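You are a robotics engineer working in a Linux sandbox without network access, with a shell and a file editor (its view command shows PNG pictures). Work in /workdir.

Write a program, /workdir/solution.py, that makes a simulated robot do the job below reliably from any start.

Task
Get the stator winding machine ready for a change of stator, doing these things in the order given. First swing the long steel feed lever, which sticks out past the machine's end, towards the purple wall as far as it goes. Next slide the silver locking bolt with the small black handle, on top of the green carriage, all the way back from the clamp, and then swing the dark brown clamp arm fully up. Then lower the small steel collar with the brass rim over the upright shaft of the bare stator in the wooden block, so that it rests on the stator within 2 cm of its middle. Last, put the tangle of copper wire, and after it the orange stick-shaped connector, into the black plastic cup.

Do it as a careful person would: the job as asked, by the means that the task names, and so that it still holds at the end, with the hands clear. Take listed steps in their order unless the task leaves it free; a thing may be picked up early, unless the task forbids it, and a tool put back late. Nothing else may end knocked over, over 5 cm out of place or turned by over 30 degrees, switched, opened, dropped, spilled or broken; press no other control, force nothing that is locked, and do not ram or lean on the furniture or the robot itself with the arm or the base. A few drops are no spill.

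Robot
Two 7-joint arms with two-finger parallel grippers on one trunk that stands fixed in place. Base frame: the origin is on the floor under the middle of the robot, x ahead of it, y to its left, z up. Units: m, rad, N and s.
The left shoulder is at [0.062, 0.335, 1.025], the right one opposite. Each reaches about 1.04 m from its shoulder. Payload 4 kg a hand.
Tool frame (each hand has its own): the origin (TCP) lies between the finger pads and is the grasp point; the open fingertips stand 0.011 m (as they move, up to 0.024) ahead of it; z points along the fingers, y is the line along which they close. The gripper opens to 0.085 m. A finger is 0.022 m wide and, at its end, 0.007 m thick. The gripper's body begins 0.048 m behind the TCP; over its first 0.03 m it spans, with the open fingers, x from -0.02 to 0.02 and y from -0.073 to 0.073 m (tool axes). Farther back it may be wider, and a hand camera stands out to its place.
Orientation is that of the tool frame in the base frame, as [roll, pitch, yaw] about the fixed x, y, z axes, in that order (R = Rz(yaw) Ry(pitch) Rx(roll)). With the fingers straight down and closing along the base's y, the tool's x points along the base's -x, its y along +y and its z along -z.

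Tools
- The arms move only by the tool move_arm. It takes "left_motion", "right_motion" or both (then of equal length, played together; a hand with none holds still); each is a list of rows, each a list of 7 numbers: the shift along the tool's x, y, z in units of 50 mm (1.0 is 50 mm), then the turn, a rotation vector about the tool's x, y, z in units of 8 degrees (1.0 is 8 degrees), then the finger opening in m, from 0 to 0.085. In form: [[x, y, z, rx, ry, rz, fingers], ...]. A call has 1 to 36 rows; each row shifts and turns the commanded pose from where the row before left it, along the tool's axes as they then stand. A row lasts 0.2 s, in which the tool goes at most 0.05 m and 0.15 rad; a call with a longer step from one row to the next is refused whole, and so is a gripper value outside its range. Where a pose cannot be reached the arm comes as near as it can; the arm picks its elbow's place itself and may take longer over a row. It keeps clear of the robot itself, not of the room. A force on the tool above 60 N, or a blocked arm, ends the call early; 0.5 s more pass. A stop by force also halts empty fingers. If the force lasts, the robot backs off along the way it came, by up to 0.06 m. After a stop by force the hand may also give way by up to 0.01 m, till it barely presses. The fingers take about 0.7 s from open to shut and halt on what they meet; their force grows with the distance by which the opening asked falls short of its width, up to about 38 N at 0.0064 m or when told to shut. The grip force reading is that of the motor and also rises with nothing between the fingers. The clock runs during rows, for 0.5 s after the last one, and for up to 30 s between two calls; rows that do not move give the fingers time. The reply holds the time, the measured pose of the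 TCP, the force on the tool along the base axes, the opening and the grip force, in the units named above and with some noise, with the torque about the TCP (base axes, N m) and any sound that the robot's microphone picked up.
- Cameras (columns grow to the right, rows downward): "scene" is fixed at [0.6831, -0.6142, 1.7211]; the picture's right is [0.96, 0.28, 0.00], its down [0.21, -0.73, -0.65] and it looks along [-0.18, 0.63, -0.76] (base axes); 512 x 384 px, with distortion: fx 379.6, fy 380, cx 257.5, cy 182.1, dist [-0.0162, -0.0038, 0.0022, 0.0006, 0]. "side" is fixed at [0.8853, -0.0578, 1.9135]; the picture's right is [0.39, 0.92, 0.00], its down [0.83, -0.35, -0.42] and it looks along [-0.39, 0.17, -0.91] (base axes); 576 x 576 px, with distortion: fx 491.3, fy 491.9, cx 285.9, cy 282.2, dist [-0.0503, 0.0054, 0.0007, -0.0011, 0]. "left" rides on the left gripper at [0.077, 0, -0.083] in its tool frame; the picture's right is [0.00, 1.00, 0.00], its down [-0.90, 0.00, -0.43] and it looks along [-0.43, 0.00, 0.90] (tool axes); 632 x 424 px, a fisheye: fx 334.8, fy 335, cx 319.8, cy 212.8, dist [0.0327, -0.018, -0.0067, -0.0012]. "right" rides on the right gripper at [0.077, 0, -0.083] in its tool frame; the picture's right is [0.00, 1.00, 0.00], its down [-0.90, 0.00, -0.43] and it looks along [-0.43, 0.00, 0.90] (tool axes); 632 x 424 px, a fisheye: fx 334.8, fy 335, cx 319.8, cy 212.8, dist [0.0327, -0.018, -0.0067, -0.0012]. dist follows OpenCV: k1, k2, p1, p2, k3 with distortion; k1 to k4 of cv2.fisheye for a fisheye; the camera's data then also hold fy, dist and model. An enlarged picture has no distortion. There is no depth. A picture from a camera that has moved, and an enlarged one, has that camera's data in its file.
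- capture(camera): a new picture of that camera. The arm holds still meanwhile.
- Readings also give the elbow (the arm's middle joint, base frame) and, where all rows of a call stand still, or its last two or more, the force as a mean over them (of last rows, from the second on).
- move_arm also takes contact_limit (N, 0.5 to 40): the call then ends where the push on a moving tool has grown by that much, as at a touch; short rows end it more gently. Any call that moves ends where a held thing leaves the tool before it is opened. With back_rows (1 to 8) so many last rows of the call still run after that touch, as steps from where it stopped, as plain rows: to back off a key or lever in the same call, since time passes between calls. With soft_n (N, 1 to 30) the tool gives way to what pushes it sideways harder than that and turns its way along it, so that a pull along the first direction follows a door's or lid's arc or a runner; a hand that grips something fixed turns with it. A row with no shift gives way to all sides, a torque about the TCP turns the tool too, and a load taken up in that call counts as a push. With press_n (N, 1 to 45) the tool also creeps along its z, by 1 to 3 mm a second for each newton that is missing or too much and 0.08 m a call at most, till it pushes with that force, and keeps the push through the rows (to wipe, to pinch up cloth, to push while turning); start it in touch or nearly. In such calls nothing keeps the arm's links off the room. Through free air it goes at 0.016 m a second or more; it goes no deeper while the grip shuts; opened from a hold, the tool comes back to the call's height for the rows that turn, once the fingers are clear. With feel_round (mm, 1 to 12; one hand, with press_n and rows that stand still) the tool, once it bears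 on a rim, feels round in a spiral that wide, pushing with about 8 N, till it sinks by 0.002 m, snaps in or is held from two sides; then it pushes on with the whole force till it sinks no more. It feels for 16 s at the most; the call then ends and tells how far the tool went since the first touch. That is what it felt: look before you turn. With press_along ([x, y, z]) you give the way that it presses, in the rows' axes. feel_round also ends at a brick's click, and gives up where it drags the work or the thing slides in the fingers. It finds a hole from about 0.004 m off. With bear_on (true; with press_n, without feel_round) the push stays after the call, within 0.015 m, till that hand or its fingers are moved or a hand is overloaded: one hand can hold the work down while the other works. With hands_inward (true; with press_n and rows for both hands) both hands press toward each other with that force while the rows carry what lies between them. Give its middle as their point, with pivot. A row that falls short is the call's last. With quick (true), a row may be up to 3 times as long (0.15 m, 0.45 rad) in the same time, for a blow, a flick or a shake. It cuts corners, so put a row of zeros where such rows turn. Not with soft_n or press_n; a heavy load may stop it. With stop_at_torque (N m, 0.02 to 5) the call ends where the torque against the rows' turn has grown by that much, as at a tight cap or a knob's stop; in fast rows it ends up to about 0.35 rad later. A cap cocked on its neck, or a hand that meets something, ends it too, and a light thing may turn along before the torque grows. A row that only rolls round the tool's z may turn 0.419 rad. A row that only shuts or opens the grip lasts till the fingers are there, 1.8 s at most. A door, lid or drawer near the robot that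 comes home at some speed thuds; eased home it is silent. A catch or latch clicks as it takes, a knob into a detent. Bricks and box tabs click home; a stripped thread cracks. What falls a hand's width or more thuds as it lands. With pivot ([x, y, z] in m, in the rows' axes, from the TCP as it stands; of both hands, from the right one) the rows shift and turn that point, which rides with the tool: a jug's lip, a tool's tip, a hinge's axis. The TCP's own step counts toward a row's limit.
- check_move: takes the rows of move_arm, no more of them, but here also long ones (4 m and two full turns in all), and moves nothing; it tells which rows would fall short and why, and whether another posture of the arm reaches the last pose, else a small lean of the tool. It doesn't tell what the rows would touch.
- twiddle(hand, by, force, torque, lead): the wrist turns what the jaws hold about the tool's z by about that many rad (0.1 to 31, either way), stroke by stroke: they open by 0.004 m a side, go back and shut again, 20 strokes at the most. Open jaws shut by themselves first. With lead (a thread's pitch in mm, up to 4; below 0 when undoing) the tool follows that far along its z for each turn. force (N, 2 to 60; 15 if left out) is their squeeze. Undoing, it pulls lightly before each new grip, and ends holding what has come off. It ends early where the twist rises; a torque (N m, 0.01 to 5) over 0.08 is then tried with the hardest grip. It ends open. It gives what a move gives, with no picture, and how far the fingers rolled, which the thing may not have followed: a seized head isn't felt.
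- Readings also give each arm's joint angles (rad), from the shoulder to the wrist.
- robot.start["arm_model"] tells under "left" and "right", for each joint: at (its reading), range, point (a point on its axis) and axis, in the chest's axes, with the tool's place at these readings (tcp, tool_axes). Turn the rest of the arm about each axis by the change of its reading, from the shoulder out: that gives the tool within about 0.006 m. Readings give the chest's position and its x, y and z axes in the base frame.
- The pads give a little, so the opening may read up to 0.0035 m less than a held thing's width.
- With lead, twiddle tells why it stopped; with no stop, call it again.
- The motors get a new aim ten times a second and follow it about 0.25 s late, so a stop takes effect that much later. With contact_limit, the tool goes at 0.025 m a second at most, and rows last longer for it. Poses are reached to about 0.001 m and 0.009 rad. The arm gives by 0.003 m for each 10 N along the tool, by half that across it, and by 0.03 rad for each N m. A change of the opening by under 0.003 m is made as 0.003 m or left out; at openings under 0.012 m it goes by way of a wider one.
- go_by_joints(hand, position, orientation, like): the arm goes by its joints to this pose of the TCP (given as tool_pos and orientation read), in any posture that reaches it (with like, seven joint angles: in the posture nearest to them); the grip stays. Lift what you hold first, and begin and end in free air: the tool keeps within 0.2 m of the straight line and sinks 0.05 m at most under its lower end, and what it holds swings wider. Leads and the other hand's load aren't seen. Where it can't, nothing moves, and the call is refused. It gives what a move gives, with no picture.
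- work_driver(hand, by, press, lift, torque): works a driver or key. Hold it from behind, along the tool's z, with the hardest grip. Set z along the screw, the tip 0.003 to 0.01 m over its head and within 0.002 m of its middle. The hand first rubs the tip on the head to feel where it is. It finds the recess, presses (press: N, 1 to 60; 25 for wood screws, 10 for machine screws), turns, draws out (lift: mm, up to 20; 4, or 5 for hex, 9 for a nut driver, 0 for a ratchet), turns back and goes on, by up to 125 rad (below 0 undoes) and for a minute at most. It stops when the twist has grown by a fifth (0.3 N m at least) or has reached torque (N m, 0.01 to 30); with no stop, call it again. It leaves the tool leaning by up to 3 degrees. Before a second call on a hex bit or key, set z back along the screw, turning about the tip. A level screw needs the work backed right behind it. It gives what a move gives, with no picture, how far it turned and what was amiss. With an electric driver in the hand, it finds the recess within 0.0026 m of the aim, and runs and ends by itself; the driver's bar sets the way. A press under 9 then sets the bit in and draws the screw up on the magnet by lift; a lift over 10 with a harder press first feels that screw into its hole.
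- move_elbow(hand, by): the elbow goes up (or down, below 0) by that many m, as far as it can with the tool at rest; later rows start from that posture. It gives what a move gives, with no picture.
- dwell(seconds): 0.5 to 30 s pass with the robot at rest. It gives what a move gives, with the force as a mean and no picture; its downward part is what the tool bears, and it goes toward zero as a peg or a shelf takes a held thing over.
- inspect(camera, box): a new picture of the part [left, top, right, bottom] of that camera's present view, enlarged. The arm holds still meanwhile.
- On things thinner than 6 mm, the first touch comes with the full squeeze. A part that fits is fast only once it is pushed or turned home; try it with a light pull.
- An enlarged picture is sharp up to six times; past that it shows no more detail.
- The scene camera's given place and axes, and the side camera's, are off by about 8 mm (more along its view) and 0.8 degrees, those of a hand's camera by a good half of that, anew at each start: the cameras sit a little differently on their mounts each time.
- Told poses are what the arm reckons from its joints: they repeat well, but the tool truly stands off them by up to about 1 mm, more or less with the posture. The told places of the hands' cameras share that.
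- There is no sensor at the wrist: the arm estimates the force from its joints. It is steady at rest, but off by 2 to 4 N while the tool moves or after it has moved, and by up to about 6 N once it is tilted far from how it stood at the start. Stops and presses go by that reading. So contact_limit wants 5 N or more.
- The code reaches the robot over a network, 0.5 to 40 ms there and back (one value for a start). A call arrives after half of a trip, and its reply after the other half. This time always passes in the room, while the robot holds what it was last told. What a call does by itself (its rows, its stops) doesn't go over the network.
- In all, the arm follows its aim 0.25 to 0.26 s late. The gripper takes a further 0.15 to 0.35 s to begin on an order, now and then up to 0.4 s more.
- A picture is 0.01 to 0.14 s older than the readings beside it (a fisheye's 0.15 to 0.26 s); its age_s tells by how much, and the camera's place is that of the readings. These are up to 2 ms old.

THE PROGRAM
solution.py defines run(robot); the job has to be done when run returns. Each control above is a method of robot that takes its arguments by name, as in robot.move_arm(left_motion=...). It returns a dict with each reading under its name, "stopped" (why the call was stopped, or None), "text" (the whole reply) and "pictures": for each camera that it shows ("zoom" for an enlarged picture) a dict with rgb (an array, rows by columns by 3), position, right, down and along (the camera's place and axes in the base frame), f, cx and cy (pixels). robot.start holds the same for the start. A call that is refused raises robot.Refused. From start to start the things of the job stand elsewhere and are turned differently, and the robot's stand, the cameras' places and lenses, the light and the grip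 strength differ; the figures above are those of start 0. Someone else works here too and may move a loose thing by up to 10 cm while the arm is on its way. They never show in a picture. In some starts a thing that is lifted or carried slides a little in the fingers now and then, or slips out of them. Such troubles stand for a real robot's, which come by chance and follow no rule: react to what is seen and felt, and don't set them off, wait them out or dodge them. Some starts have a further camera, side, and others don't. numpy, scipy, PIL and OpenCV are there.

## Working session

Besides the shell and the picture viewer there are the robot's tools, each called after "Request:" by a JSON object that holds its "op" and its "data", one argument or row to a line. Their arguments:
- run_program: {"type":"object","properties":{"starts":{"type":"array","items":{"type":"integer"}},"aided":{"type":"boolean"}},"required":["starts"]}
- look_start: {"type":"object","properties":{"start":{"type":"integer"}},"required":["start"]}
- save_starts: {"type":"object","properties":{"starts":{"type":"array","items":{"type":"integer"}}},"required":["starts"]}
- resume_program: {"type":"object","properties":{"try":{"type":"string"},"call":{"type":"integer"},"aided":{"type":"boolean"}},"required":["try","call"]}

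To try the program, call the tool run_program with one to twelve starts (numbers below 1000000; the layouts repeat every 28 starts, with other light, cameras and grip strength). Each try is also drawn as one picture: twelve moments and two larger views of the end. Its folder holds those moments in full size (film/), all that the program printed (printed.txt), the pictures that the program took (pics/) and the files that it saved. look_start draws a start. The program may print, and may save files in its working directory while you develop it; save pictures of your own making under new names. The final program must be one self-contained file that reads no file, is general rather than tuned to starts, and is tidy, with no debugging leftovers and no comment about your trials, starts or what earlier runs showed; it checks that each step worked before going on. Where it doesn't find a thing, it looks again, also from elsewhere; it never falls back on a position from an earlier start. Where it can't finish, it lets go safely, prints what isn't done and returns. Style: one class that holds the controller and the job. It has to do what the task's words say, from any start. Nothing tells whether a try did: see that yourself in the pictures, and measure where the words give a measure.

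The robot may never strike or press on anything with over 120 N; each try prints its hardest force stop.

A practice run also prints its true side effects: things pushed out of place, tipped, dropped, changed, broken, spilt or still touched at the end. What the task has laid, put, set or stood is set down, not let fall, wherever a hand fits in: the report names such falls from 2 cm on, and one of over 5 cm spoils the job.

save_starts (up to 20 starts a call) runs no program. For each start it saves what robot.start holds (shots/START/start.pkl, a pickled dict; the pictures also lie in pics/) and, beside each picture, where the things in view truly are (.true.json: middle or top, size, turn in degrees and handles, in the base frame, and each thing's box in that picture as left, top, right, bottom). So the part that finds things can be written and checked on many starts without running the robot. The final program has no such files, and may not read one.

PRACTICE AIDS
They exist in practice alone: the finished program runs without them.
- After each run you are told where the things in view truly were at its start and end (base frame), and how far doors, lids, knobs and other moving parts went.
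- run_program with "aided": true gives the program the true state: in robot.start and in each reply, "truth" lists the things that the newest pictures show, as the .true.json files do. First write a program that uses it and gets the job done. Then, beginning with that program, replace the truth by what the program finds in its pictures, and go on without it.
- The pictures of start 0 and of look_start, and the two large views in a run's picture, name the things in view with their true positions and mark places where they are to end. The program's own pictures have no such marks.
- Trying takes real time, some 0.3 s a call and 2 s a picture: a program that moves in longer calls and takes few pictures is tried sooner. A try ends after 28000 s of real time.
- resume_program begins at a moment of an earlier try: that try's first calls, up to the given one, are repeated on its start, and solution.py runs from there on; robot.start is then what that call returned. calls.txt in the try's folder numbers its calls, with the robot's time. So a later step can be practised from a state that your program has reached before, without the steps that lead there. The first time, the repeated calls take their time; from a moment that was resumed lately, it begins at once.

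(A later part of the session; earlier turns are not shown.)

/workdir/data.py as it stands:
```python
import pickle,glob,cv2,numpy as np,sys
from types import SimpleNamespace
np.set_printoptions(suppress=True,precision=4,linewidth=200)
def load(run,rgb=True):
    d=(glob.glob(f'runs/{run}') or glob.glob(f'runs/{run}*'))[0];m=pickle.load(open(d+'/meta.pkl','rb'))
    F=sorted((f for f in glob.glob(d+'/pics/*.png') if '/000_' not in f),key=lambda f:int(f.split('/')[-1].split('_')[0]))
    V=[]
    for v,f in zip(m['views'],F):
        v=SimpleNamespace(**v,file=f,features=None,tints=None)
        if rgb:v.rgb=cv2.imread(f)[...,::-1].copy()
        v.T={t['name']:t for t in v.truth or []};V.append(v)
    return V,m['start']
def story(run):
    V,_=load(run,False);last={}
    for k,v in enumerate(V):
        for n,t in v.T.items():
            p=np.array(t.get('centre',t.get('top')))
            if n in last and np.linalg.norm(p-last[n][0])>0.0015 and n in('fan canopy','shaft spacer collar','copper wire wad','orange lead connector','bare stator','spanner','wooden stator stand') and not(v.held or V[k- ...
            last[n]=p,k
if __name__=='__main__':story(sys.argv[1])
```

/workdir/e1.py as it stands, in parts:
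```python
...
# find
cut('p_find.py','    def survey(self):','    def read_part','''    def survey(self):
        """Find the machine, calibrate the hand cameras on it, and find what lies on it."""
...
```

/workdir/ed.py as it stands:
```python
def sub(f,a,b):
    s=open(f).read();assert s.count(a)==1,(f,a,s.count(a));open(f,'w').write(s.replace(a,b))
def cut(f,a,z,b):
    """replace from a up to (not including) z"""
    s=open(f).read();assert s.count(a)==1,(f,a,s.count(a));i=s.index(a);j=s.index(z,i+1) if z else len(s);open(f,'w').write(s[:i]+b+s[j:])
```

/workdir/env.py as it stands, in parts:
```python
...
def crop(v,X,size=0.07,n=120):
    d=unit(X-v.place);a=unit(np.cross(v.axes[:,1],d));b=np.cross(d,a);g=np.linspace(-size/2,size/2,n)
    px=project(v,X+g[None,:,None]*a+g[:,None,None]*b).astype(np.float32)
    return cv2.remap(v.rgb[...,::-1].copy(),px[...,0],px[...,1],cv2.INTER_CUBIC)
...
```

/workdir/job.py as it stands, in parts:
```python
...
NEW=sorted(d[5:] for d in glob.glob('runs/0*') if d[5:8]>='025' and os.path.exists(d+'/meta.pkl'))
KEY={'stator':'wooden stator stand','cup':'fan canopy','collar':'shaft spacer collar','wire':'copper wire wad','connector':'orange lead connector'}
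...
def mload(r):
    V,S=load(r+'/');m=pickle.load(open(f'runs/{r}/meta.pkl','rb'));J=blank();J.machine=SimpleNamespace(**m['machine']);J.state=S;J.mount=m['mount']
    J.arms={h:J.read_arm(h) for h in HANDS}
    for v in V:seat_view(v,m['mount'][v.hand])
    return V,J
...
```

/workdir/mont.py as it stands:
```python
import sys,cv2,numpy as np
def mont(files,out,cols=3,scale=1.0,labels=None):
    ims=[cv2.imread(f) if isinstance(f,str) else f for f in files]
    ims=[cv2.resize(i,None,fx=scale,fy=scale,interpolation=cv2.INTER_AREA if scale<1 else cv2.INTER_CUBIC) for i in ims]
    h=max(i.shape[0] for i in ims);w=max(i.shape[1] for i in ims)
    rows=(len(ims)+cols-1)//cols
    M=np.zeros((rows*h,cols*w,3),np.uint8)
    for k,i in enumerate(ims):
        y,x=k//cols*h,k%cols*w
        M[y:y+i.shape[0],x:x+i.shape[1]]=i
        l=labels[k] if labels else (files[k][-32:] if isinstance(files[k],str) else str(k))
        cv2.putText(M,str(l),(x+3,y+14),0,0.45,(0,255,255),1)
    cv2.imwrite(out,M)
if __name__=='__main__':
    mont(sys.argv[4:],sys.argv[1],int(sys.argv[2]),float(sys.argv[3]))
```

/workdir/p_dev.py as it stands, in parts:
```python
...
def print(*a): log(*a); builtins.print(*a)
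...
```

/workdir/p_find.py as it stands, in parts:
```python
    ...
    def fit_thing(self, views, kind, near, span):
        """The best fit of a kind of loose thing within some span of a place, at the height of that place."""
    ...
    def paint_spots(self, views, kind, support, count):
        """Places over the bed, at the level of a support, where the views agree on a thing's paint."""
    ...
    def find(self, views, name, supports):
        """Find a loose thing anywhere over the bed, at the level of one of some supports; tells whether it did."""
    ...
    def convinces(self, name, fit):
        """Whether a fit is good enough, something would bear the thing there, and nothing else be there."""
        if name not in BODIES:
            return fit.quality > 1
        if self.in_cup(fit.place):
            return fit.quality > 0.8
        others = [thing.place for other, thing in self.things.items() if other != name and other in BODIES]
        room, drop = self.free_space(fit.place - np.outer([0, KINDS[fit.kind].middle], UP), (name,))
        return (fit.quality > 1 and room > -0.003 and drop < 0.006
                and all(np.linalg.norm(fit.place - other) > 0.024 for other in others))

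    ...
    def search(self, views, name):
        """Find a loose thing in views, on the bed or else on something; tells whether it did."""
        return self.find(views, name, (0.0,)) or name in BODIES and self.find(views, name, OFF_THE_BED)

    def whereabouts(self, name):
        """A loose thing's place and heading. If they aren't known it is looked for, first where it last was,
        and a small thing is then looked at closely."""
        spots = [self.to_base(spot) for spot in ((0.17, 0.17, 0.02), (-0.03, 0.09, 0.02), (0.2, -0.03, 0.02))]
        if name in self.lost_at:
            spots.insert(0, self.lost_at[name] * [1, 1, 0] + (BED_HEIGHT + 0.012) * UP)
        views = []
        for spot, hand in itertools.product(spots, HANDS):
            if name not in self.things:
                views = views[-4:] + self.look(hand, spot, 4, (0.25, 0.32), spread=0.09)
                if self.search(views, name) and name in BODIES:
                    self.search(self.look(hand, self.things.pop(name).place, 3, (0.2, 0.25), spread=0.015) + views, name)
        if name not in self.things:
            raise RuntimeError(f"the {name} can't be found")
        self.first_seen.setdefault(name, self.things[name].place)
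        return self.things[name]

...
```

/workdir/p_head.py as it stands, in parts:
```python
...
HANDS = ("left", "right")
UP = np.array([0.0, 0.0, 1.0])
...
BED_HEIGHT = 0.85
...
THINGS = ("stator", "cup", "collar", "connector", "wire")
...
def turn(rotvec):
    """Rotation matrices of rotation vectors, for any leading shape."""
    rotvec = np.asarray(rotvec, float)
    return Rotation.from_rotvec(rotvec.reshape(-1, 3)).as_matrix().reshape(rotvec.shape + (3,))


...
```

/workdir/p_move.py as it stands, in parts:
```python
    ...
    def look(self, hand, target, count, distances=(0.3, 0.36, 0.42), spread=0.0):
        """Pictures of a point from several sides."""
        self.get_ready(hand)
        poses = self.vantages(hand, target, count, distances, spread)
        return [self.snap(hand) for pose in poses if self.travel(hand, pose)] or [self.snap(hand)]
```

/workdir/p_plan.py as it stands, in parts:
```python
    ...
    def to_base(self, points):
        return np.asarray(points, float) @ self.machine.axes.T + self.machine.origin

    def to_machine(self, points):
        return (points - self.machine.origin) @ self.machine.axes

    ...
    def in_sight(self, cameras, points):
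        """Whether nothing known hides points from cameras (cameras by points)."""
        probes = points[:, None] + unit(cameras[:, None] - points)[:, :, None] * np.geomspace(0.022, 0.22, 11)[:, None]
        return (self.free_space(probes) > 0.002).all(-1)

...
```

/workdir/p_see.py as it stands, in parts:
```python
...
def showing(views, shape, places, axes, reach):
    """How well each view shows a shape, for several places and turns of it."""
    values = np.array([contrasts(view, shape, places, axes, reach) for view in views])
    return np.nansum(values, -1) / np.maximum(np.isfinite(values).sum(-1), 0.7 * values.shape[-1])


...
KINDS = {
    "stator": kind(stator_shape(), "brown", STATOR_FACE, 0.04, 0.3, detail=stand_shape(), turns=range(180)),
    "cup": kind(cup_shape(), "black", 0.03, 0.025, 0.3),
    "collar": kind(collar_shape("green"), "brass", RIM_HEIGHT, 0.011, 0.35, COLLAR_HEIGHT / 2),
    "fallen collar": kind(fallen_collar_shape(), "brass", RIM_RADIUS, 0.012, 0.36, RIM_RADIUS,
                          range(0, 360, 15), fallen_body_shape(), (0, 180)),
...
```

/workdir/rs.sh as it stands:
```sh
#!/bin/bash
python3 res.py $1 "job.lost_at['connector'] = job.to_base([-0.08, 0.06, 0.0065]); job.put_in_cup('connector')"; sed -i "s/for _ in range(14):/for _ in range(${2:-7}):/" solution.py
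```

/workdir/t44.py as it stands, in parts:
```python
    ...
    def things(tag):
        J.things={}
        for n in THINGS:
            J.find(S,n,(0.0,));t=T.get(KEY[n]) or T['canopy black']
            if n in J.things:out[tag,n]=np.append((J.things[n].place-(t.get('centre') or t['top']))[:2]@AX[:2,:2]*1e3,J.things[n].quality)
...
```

```bash
cd /workdir && cat > t53.py <<'E'
from job import *
import sys
V,J=mload('046_start17');J.things={n:SimpleNamespace(kind=n,place=np.array(p),heading=np.radians(h)) for n,p,h in(('stator',[0.532,-0.048,0.85],45),('cup',[0.62,0.076,0.85],0))}
W=[v for v in V if 'whereabouts:connector' in v.tag];G=[]
for v in W:
    if G and v.call-G[-1][-1].call<=3 and v.hand==G[-1][-1].hand and len(G[-1])<4:G[-1].append(v)
    else:G.append([v])
ims=[]
for vs in G:
    T=[t for v in V if v.call>=vs[0].call for t in v.truth or [] if t['name']==KEY['connector']][0];X=np.array(T['centre'])+[0.003,0.003,0.0005]
    see=J.in_sight(np.array([v.place for v in vs]),X[None])[:,0]
    each=showing(vs,KINDS['connector'].shape,X[None],turn(np.radians([T['yaw']+90])[:,None]*UP),3)[:,0]/0.48
    F=[J.fit_thing(vs,'connector',s,0.8*KINDS['connector'].size) for s in J.paint_spots(vs,'connector',0,8)]
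    near=[f.quality for f in F if np.linalg.norm(f.place-X)<0.012];far=[f.quality for f in F if np.linalg.norm(f.place-X)>0.03]
    print(vs[0].call,vs[0].hand[0],J.to_machine(X)[:2].round(3),see*1,each.round(1),'true',np.round(max(near,default=0),2),'false',np.round(max(far,default=0),2))
    if len(ims)<32:ims+=[crop(v,X,0.12,120) for v in vs]+[np.zeros((120,120,3),np.uint8)]*(4-len(vs))
mont(ims,'v/a.png',8)
E
OMP_NUM_THREADS=1 timeout 500 python3 t53.py
```

```text
4 l [0.011 0.057] [0 1 0] [0.  1.  0.2] true 0.66 false 0.2
14 r [0.011 0.057] [0 0 1 0] [ 0.2 -0.   0.5 -0. ] true 0 false 0.18
27 l [0.011 0.057] [0 1 1 1] [0.1 0.8 1.  1.2] true 1.03 false 0.3
40 l [0.011 0.057] [0 0 0 1] [-0.2 -0.1  0.5  0.7] true 0.76 false 0.27
52 l [0.011 0.057] [0] [0.] true 0 false 0.29
56 r [0.011 0.057] [1 0 1 0] [ 0.6  0.   0.9 -0. ] true 1.05 false 0.16
68 r [0.011 0.057] [1 1 1] [1.1 1.  0.5] true 1.14 false 0.37
88 l [0.011 0.057] [0 0 1 0] [-0.1  0.6  0.7  0. ] true 0.75 false 0.28
101 r [0.011 0.057] [1 0 1 0] [ 0.5  0.   0.9 -0. ] true 0.92 false 0.18
114 l [0.011 0.057] [0 1 1 1] [0.1 1.  1.1 1.1] true 1.04 false 0.29
127 l [0.011 0.057] [0] [-0.1] true 0 false 0.12
140 l [0.003 0.058] [0 0 0 0] [ 0.3  0.7  0.2 -0. ] true 0.57 false 0.32
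153 r [0.003 0.058] [1 0 1 0] [ 1.1  0.3  0.7 -0.3] true 1.04 false 0.19
165 r [0.003 0.058] [1 1] [1.1 0.8] true 1.14 false 0.43
172 l [0.003 0.058] [0 0 1 0] [ 0.4  0.2  1.5 -0. ] true 0.97 false 0.23
185 r [0.003 0.058] [1 1 0 0] [ 0.7  0.3  0.  -0. ] true 0.62 false 0.15
197 r [0.003 0.058] [1 1 1] [1.  1.  0.8] true 1.2 false 0.43
217 l [-0.017  0.061] [0 0 0 0] [ 0.   0.3 -0.   0. ] true 0 false 0.15
230 r [-0.017  0.061] [0 0 1] [ 0.1 -0.   0.8] true 0.57 false 0.22
240 l [-0.017  0.061] [0 0 0 1] [0.  0.5 0.3 0. ] true 0 false 0.21
253 r [-0.017  0.061] [1 0 0 0] [ 0.   0.  -0.   0.1] true 0 false 0.31
266 l [-0.017  0.061] [0 0 0 1] [-0.   0.3 -0.   1.4] true 0.82 false 0.21
279 r [-0.017  0.061] [0 0 1 0] [0.  0.  0.2 0.2] true 0.13 false 0.27
292 l [-0.017  0.061] [1 0 1 1] [0.  0.  1.  1.6] true 1.3 false 0.26
305 l [-0.017  0.061] [0 0 0] [0.3 0.1 0.1] true 0 false 0.23
```

View /workdir/v/a.png

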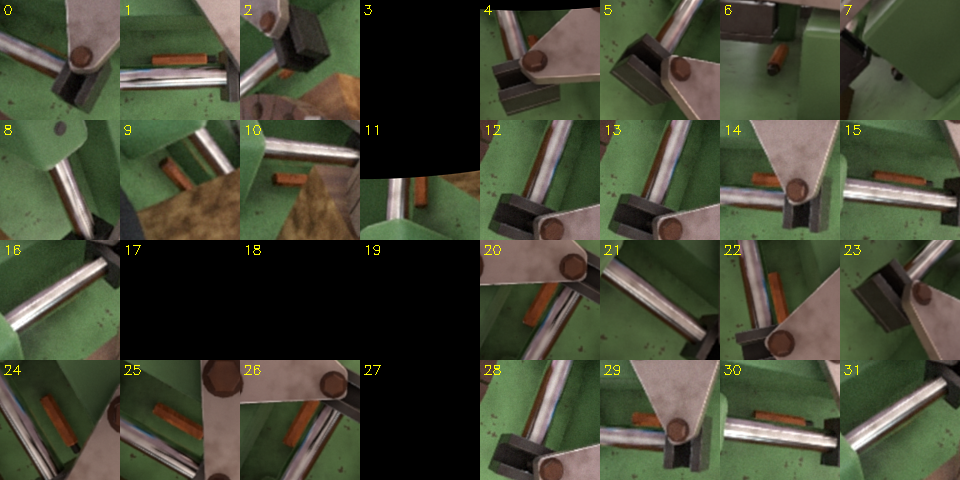

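```bash
cd /workdir && cat > t54.py <<'E'
from job import *
from multiprocessing import Pool
def one(r):
    V,J=mload(r);J.things={};S=[v for v in V if 'survey' in v.tag[:2]];o=[]
    for n in THINGS:J.find(S,n,(0.0,))
    for n in('collar','wire','connector'):
        X=J.things[n].place;best=0
        for vs in([v for v in S if v.hand==h][:4] for h in HANDS):
            for f in[J.fit_thing(vs,n,s,0.8*KINDS[n].size) for s in J.paint_spots(vs,n,0,8)]:
                q,f.quality=f.quality,9
                if np.linalg.norm(f.place-X)>0.035 and q>best and J.convinces(n,f):best,w=q,J.to_machine(f.place)[:2]
        o.append(f'{n[:3]} {best:.2f} {np.round(w,2) if best else ""}')
    return r+' '+' | '.join(o)
with Pool(2) as p:
    for x in p.imap(one,[r for r in NEW if r[:3] in('037','045')]):print(x,flush=True)
E
OMP_NUM_THREADS=1 timeout 550 python3 t54.py
```

```text
037_start58 col 0.25 [0.04 0.07] | wir 0.80 [0.07 0.13] | con 0.50 [-0.05  0.27]
037_start60 col 0.26 [0.07 0.17] | wir 0.15 [-0.08  0.1 ] | con 0.15 [-0.    0.07]
037_start61 col 0.23 [0.1  0.17] | wir 0.77 [0.01 0.03] | con 0.02 [0.03 0.11]
037_start62 col 0.27 [0.1  0.18] | wir 0.79 [-0.11  0.06] | con 0.32 [0.42 0.29]
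037_start65 col 0.24 [0.1  0.17] | wir 0.76 [-0.12  0.05] | con 0.19 [0.03 0.1 ]
037_start66 col 0.29 [0.12 0.18] | wir 0.73 [-0.11  0.05] | con 0.13 [0.06 0.14]
037_start67 col 0.24 [-0.12  0.09] | wir 0.73 [-0.11  0.05] | con 0.20 [0.03 0.07]
037_start69 col 0.00  | wir 0.71 [0.1  0.16] | con 0.12 [-0.1   0.25]
037_start70 col 0.26 [0.08 0.17] | wir 0.82 [-0.11  0.05] | con 0.30 [0.36 0.29]
037_start74 col 0.32 [0.09 0.17] | wir 0.77 [-0.01  0.04] | con 0.25 [0.35 0.29]
037_start78 col 0.00  | wir 0.78 [0.07 0.06] | con 0.17 [0.04 0.07]
037_start79 col 0.21 [0.1  0.17] | wir 0.70 [0.06 0.13] | con 0.11 [0.02 0.07]
045_start80 col 0.00  | wir 0.69 [0.03 0.16] | con 0.16 [-0.04  0.09]
045_start81 col 0.21 [0.05 0.18] | wir 0.69 [0.02 0.15] | con 0.12 [-0.02  0.13]
045_start82 col 0.00  | wir 0.68 [-0.11  0.04] | con 0.02 [-0.04  0.12]
045_start83 col 0.00  | wir 0.82 [0.08 0.05] | con 0.19 [0.01 0.08]
045_start84 col 0.00  | wir 0.78 [-0.11  0.06] | con 0.10 [-0.05  0.14]
045_start85 col 0.00  | wir 0.75 [0.08 0.06] | con 0.11 [-0.01  0.09]
045_start86 col 0.27 [0.11 0.17] | wir 0.89 [-0.11  0.05] | con 0.19 [0.02 0.14]
045_start87 col 0.00  | wir 0.73 [-0.03  0.28] | con 0.14 [0.01 0.14]
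045_start88 col 0.30 [0.08 0.17] | wir 0.87 [-0.11  0.05] | con 0.02 [0.01 0.11]
045_start89 col 0.26 [0.1  0.17] | wir 0.75 [-0.01  0.1 ] | con 0.12 [0.02 0.14]
045_start90 col 0.27 [0.09 0.18] | wir 0.87 [-0.11  0.05] | con 0.02 [0.02 0.1 ]
045_start91 col 0.24 [0.09 0.17] | wir 0.75 [-0.11  0.05] | con 0.08 [-0.03  0.27]
```

```bash
cd /workdir && python3 - <<'E'
from ed import *
sub('p_find.py','''        return (fit.quality > 1 and room > -0.003 and drop < 0.006
''','''        unmistakable = name == "connector" and fit.place[2] < BED_HEIGHT + 0.01
        return (fit.quality > (0.6 if unmistakable else 1) and room > -0.003 and drop < 0.006
''')
cut('p_find.py','''        spots = [self.to_base(spot) for spot in ((0.17''','''                if self.search(views, name) and''','''        rounds = [(self.to_base(spot), 0.09) for spot in ((0.17, 0.17, 0.02), (-0.03, 0.09, 0.02), (0.2, -0.03, 0.02))]
        if name in self.lost_at:
            rounds[:0] = [(self.lost_at[name] * [1, 1, 0] + (BED_HEIGHT + 0.012) * UP, spread) for spread in (0.09, 0.015)]
        views = []
        for (spot, spread), hand in itertools.product(rounds, HANDS):
            if name not in self.things:
                views = views[-4:] + self.look(hand, spot, 4, (0.25, 0.32), spread)
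''')
E
./rs.sh 029_start48 8
```

```text
(no output)
```

Request:
{"op": "resume_program", "data": {
  "try": "029_start48",
  "call": 205,
  "aided": true
}}

```text
start 48: the program ran to its end; ended at 1051 s after 256 calls; force stops 0; side effects: none; picture: runs/047_start48/film.png
truly, at the start (base frame, m): feed lever middle [0.6, -0.107, 0.932], turned to 56.0 degrees (shut 0.0, open 56.0); clamp locking bolt middle [0.876, 0.23, 1.04], slid to 0.055 (shut 0.0, open 0.055); shaft clamp middle [0.914, 0.278, 1.025], turned to -0.0 degrees (shut 0.0, open 115.0); shaft spacer collar middle [0.673, 0.083, 0.865], turned 56.0 degrees; bare stator middle [0.542, 0.033, 0.981], turned -45.0 degrees; copper wire wad middle [0.718, 0.245, 0.855], turned -16.0 degrees; canopy black top [0.63, 0.156, 0.854], turned -45.0 degrees; orange lead connector middle [0.609, -0.097, 0.856], turned -45.0 degrees; wooden stator stand middle [0.542, 0.033, 0.9], turned 45.0 degrees; fan canopy middle [0.63, 0.156, 0.87], turned -45.0 degrees
truly, at the end (base frame, m): feed lever middle [0.673, -0.193, 0.932], turned to 0.1 degrees (shut 0.0, open 56.0); clamp locking bolt middle [0.788, 0.142, 1.04], slid to 0.0 (shut 0.0, open 0.055); shaft clamp middle [0.828, 0.193, 1.045], turned to 115.0 degrees (shut 0.0, open 115.0); shaft spacer collar middle [0.542, 0.032, 0.993], turned 113.0 degrees; bare stator middle [0.542, 0.033, 0.981], turned -45.0 degrees; copper wire wad middle [0.63, 0.155, 0.859], turned -34.0 degrees; canopy black top [0.63, 0.156, 0.854], turned -45.0 degrees; orange lead connector middle [0.606, -0.075, 0.856], turned -37.0 degrees
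truly, parts that move: feed lever turns from 0 (shut) to 56 (open) degrees: 56 at the start, -0 to 56 on the way, 0.1 at the end; clamp locking bolt slides from 0 (shut) to 55 (open) mm: 55 at the start, -0 to 55 on the way, 0 at the end; shaft clamp turns from 0 (shut) to 115 (open) degrees: -0 at the start, -0 to 115 on the way, 115 at the end; stator slide slides from 0 (shut) to 70 (open) mm: 70 at the start, -0 to 70 on the way, 0.2 at the end; winding flyer turns from 0 (shut) to 360 (open) degrees: 0 at the start, 0 to 0 on the way, 0 at the end; green inch button slides from 0 (shut) to 4 (open) mm: -0 at the start, -0 to -0 on the way, -0 at the end
origin [ 0.7172 -0.0822  0.85  ]
Traceback (most recent call last):
  File "solution.py", line 1718, in run
    job.lost_at['connector'] = job.to_base([-0.08, 0.06, 0.0065]); job.put_in_cup('connector')
                                                                   ~~~~~~~~~~~~~~^^^^^^^^^^^^^
  File "solution.py", line 1590, in put_in_cup
    raise RuntimeError(f"the {name} doesn't get into the cup")
RuntimeError: the connector doesn't get into the cup
```

```bash
cd /workdir; cut -c1-190 runs/047_start48/log.txt | grep '^\*\|stopped\|thud\|cpu' | grep -v 'fit_thing\|watch' | head -70
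```

```text
* find connector True <c[ 0.6534 -0.0161  0.8565] h44 q1.42> TRUE [0.65, -0.02, 0.856] yaw-45.0 tilt90 err[3.4 3.9 0.5] 
* find connector True <c[ 0.6531 -0.0158  0.8565] h43 q1.60> TRUE [0.65, -0.02, 0.856] yaw-45.0 tilt90 err[3.1 4.2 0.5] 
* plan_take connector <right [0.69, -0.011, 0.884, 0.386, 0.157, 1.369] o0.064 gap1.3 c43.5 push [-0.0155 -0.0146  0.    ]>   
  [25] t450 r n5 [0.7149, 0.0083, 0.915] F[-0.3, -0.2, -0.7] o0.0644 g0.6 q[0.4, 0.9, -0.2, 1.1, 0.3, 0.8, 0.7] stopped in row 2 (right hand): the force on the tool changed by as much as   
* take connector False   
* find connector True <c[ 0.6511 -0.0204  0.8565] h45 q1.52> TRUE [0.65, -0.02, 0.856] yaw-45.0 tilt90 err[ 1.1 -0.4  0.5] 
* find connector True <c[ 0.6511 -0.0204  0.8565] h45 q1.52> TRUE [0.65, -0.02, 0.856] yaw-45.0 tilt90 err[ 1.1 -0.4  0.5] 
* plan_take connector <left [0.682, -0.019, 0.883, -0.047, -0.378, -2.583] o0.036 gap1.7 c42.9 push [-0.0125 -0.0125  0.    ]>   
* take connector False   
* find connector True <c[ 0.6488 -0.0176  0.8565] h42 q0.87> TRUE [0.633, -0.031, 0.856] yaw-49.0 tilt90 err[15.8 13.4  0.5] 
* find connector True <c[0.7196 0.3243 0.8565] h44 q0.99> TRUE [0.633, -0.031, 0.856] yaw-49.0 tilt90 err[ 86.6 355.3   0.5] 
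* plan_take connector <left [0.695, 0.301, 0.877, 0.562, 0.545, 0.771] o0.024 gap6.2 c9.5 lift [0. 0. 0.]>   
* confirm connector False  TRUE [0.633, -0.031, 0.856] yaw-49.0 tilt90 
* take connector False   
* find connector False  TRUE [0.633, -0.031, 0.856] yaw-49.0 tilt90 
* find connector False  TRUE [0.633, -0.031, 0.856] yaw-49.0 tilt90 
* find connector False  TRUE [0.633, -0.031, 0.856] yaw-49.0 tilt90 
* find connector False  TRUE [0.633, -0.031, 0.856] yaw-49.0 tilt90 
* find connector False  TRUE [0.633, -0.031, 0.856] yaw-49.0 tilt90 
* find connector False  TRUE [0.633, -0.031, 0.856] yaw-49.0 tilt90 
* find connector False  TRUE [0.633, -0.031, 0.856] yaw-49.0 tilt90 
* find connector False  TRUE [0.633, -0.031, 0.856] yaw-49.0 tilt90 
* find connector True <c[ 0.6352 -0.0302  0.8565] h42 q0.76> TRUE [0.633, -0.031, 0.856] yaw-49.0 tilt90 err[2.2 0.8 0.5] 
* find connector True <c[ 0.6357 -0.0297  0.8565] h222 q0.78> TRUE [0.633, -0.031, 0.856] yaw-49.0 tilt90 err[2.7 1.3 0.5] 
* plan_take connector <right [0.608, -0.058, 0.871, 0.663, 1.018, 0.993] o0.024 gap2.2 c40.9 slide [-0.0293 -0.0481  0.    ]>   
  [146] t772 r n2 [0.5978, -0.0727, 0.892] F[-1.7, -1.5, -1.2] o0.0244 g0.1 q[-0.1, 0.8, -0.1, 2.1, -2.1, 1.0, 3.0] stopped in row 1 (right hand): the force on the tool changed by as much as
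* take connector False   
* find connector True <c[ 0.6351 -0.0301  0.8565] h44 q1.08> TRUE [0.633, -0.031, 0.856] yaw-49.0 tilt90 err[2.1 0.9 0.5] 
* find connector True <c[ 0.635  -0.0301  0.8565] h44 q1.08> TRUE [0.633, -0.031, 0.856] yaw-49.0 tilt90 err[2.  0.9 0.5] 
* plan_take connector <right [0.609, -0.057, 0.869, 0.776, 1.148, 0.976] o0.024 gap2.2 c31.6 slide [-0.0255 -0.0502  0.    ]>   
  [172] t835 r n2 [0.5986, -0.0725, 0.8878] F[-0.7, -2.6, -1.7] o0.0244 g0.1 q[0.1, 1.0, 0.1, 2.1, -2.2, 1.4, 3.1] stopped in row 1 (right hand): the force on the tool changed by as much as 
* take connector False   
* find connector True <c[ 0.6345 -0.0306  0.8565] h43 q1.14> TRUE [0.633, -0.031, 0.856] yaw-49.0 tilt90 err[1.5 0.4 0.5] 
* find connector True <c[ 0.6345 -0.0306  0.8565] h43 q1.14> TRUE [0.633, -0.031, 0.856] yaw-49.0 tilt90 err[1.5 0.4 0.5] 
* plan_take connector <right [0.606, -0.061, 0.872, 0.673, 1.009, 0.983] o0.025 gap2.1 c37.6 slide [-0.0228 -0.0524  0.    ]>   
  [198] t912 r n2 [0.5985, -0.072, 0.8875] F[-0.2, 1.1, -3.9] o0.0252 g0.0 q[0.1, 0.8, 0.1, 2.1, -2.1, 1.2, 2.9] stopped in row 2 (right hand): the force on the tool changed by as much as   
* take connector False   
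* find connector True <c[ 0.6338 -0.0312  0.8565] h44 q1.11> TRUE [0.633, -0.031, 0.856] yaw-49.0 tilt90 err[ 0.8 -0.2  0.5] 
* find connector True <c[ 0.6338 -0.0312  0.8565] h44 q1.11> TRUE [0.633, -0.031, 0.856] yaw-49.0 tilt90 err[ 0.8 -0.2  0.5] 
* plan_take connector <right [0.606, -0.062, 0.875, 0.576, 0.873, 0.987] o0.026 gap0.8 c36.0 slide [-0.0251 -0.0483  0.    ]>   
* slide  None   
* take connector False   
* find connector True <c[ 0.6082 -0.0718  0.8565] h53 q1.72> TRUE [0.606, -0.075, 0.856] yaw-37.0 tilt90 err[2.2 3.2 0.5] 
* find connector True <c[ 0.6047 -0.0773  0.8565] h53 q1.27> TRUE [0.606, -0.075, 0.856] yaw-37.0 tilt90 err[-1.3 -2.3  0.5] 
* plan_take connector <right [0.587, -0.101, 0.878, 0.245, 0.326, 0.926] o0.024 gap7.0 c9.1 lift [0. 0. 0.]>   
* confirm connector True  TRUE [0.606, -0.075, 0.856] yaw-37.0 tilt90 err[3.8 3.7 0.5] 
* take connector False   
cpu 359.132109455
```

```bash
cd /workdir && ls && wc -l p_*.py && cat build.py
```

```text
bench.py
build.py
cal_left.pkl
cal_right.pkl
cam.py
data.py
e1.py
e2.py
e3.py
e4.py
e5.py
e6.py
e7.py
e8.py
ed.py
env.py
good
job.py
kin.py
lg.sh
lib.py
mont.py
old2
ortho.py
p_dev.py
p_find.py
p_head.py
p_head_push.py
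p_init.py
p_job.py
p_job_old.py
p_move.py
p_move_old.py
p_plan.py
p_plan_old.py
p_plan_push.py
p_see.py
p_see0.py
pics
res.py
rs.sh
runs
shots
solution.py
start0
summ.py
t1.py
t10.py
t11.py
t12.py
t13.py
t14.py
t15.py
t16.py
t17.py
t18.py
t19.py
t2.py
t20.py
t21.py
t22.py
t23.py
t24.py
t25.py
t26.py
t27.py
t28.py
t29.py
t3.py
t30.py
t31.py
t32.py
t33.py
t34.py
t35.py
t36.py
t37.py
t38.py
t4.py
t40.py
t41.py
t42.py
t43.py
t44.py
t45.py
t46.py
t47.py
t48.py
t49.py
t5.py
t50.py
t51.py
t52.py
t53.py
t54.py
t6.py
t7.py
t8.py
t9.py
truth_tab.py
tune.py
v
xp.sh
    88 p_dev.py
   198 p_find.py
   321 p_head.py
   310 p_head_push.py
    27 p_init.py
   311 p_job.py
   174 p_job_old.py
   131 p_move.py
   106 p_move_old.py
   307 p_plan.py
   180 p_plan_old.py
   264 p_plan_push.py
   317 p_see.py
    82 p_see0.py
  2816 total
import sys,os
mode=sys.argv[1]
parts=['p_head','p_see','p_init','p_plan','p_move']+(['p_find'] if os.path.exists('p_find.py') else [])+['p_job']
src=''.join(open(p+'.py').read() for p in parts)
if mode=='final':src+='\n\ndef run(robot):\n    StatorChange(robot).run()\n'
else:src+=f'\n\nMODE = {mode!r}\n'+open('p_dev.py').read()
compile(src,'solution.py','exec')
open(sys.argv[2] if len(sys.argv)>2 else 'solution.py','w').write(src)
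```

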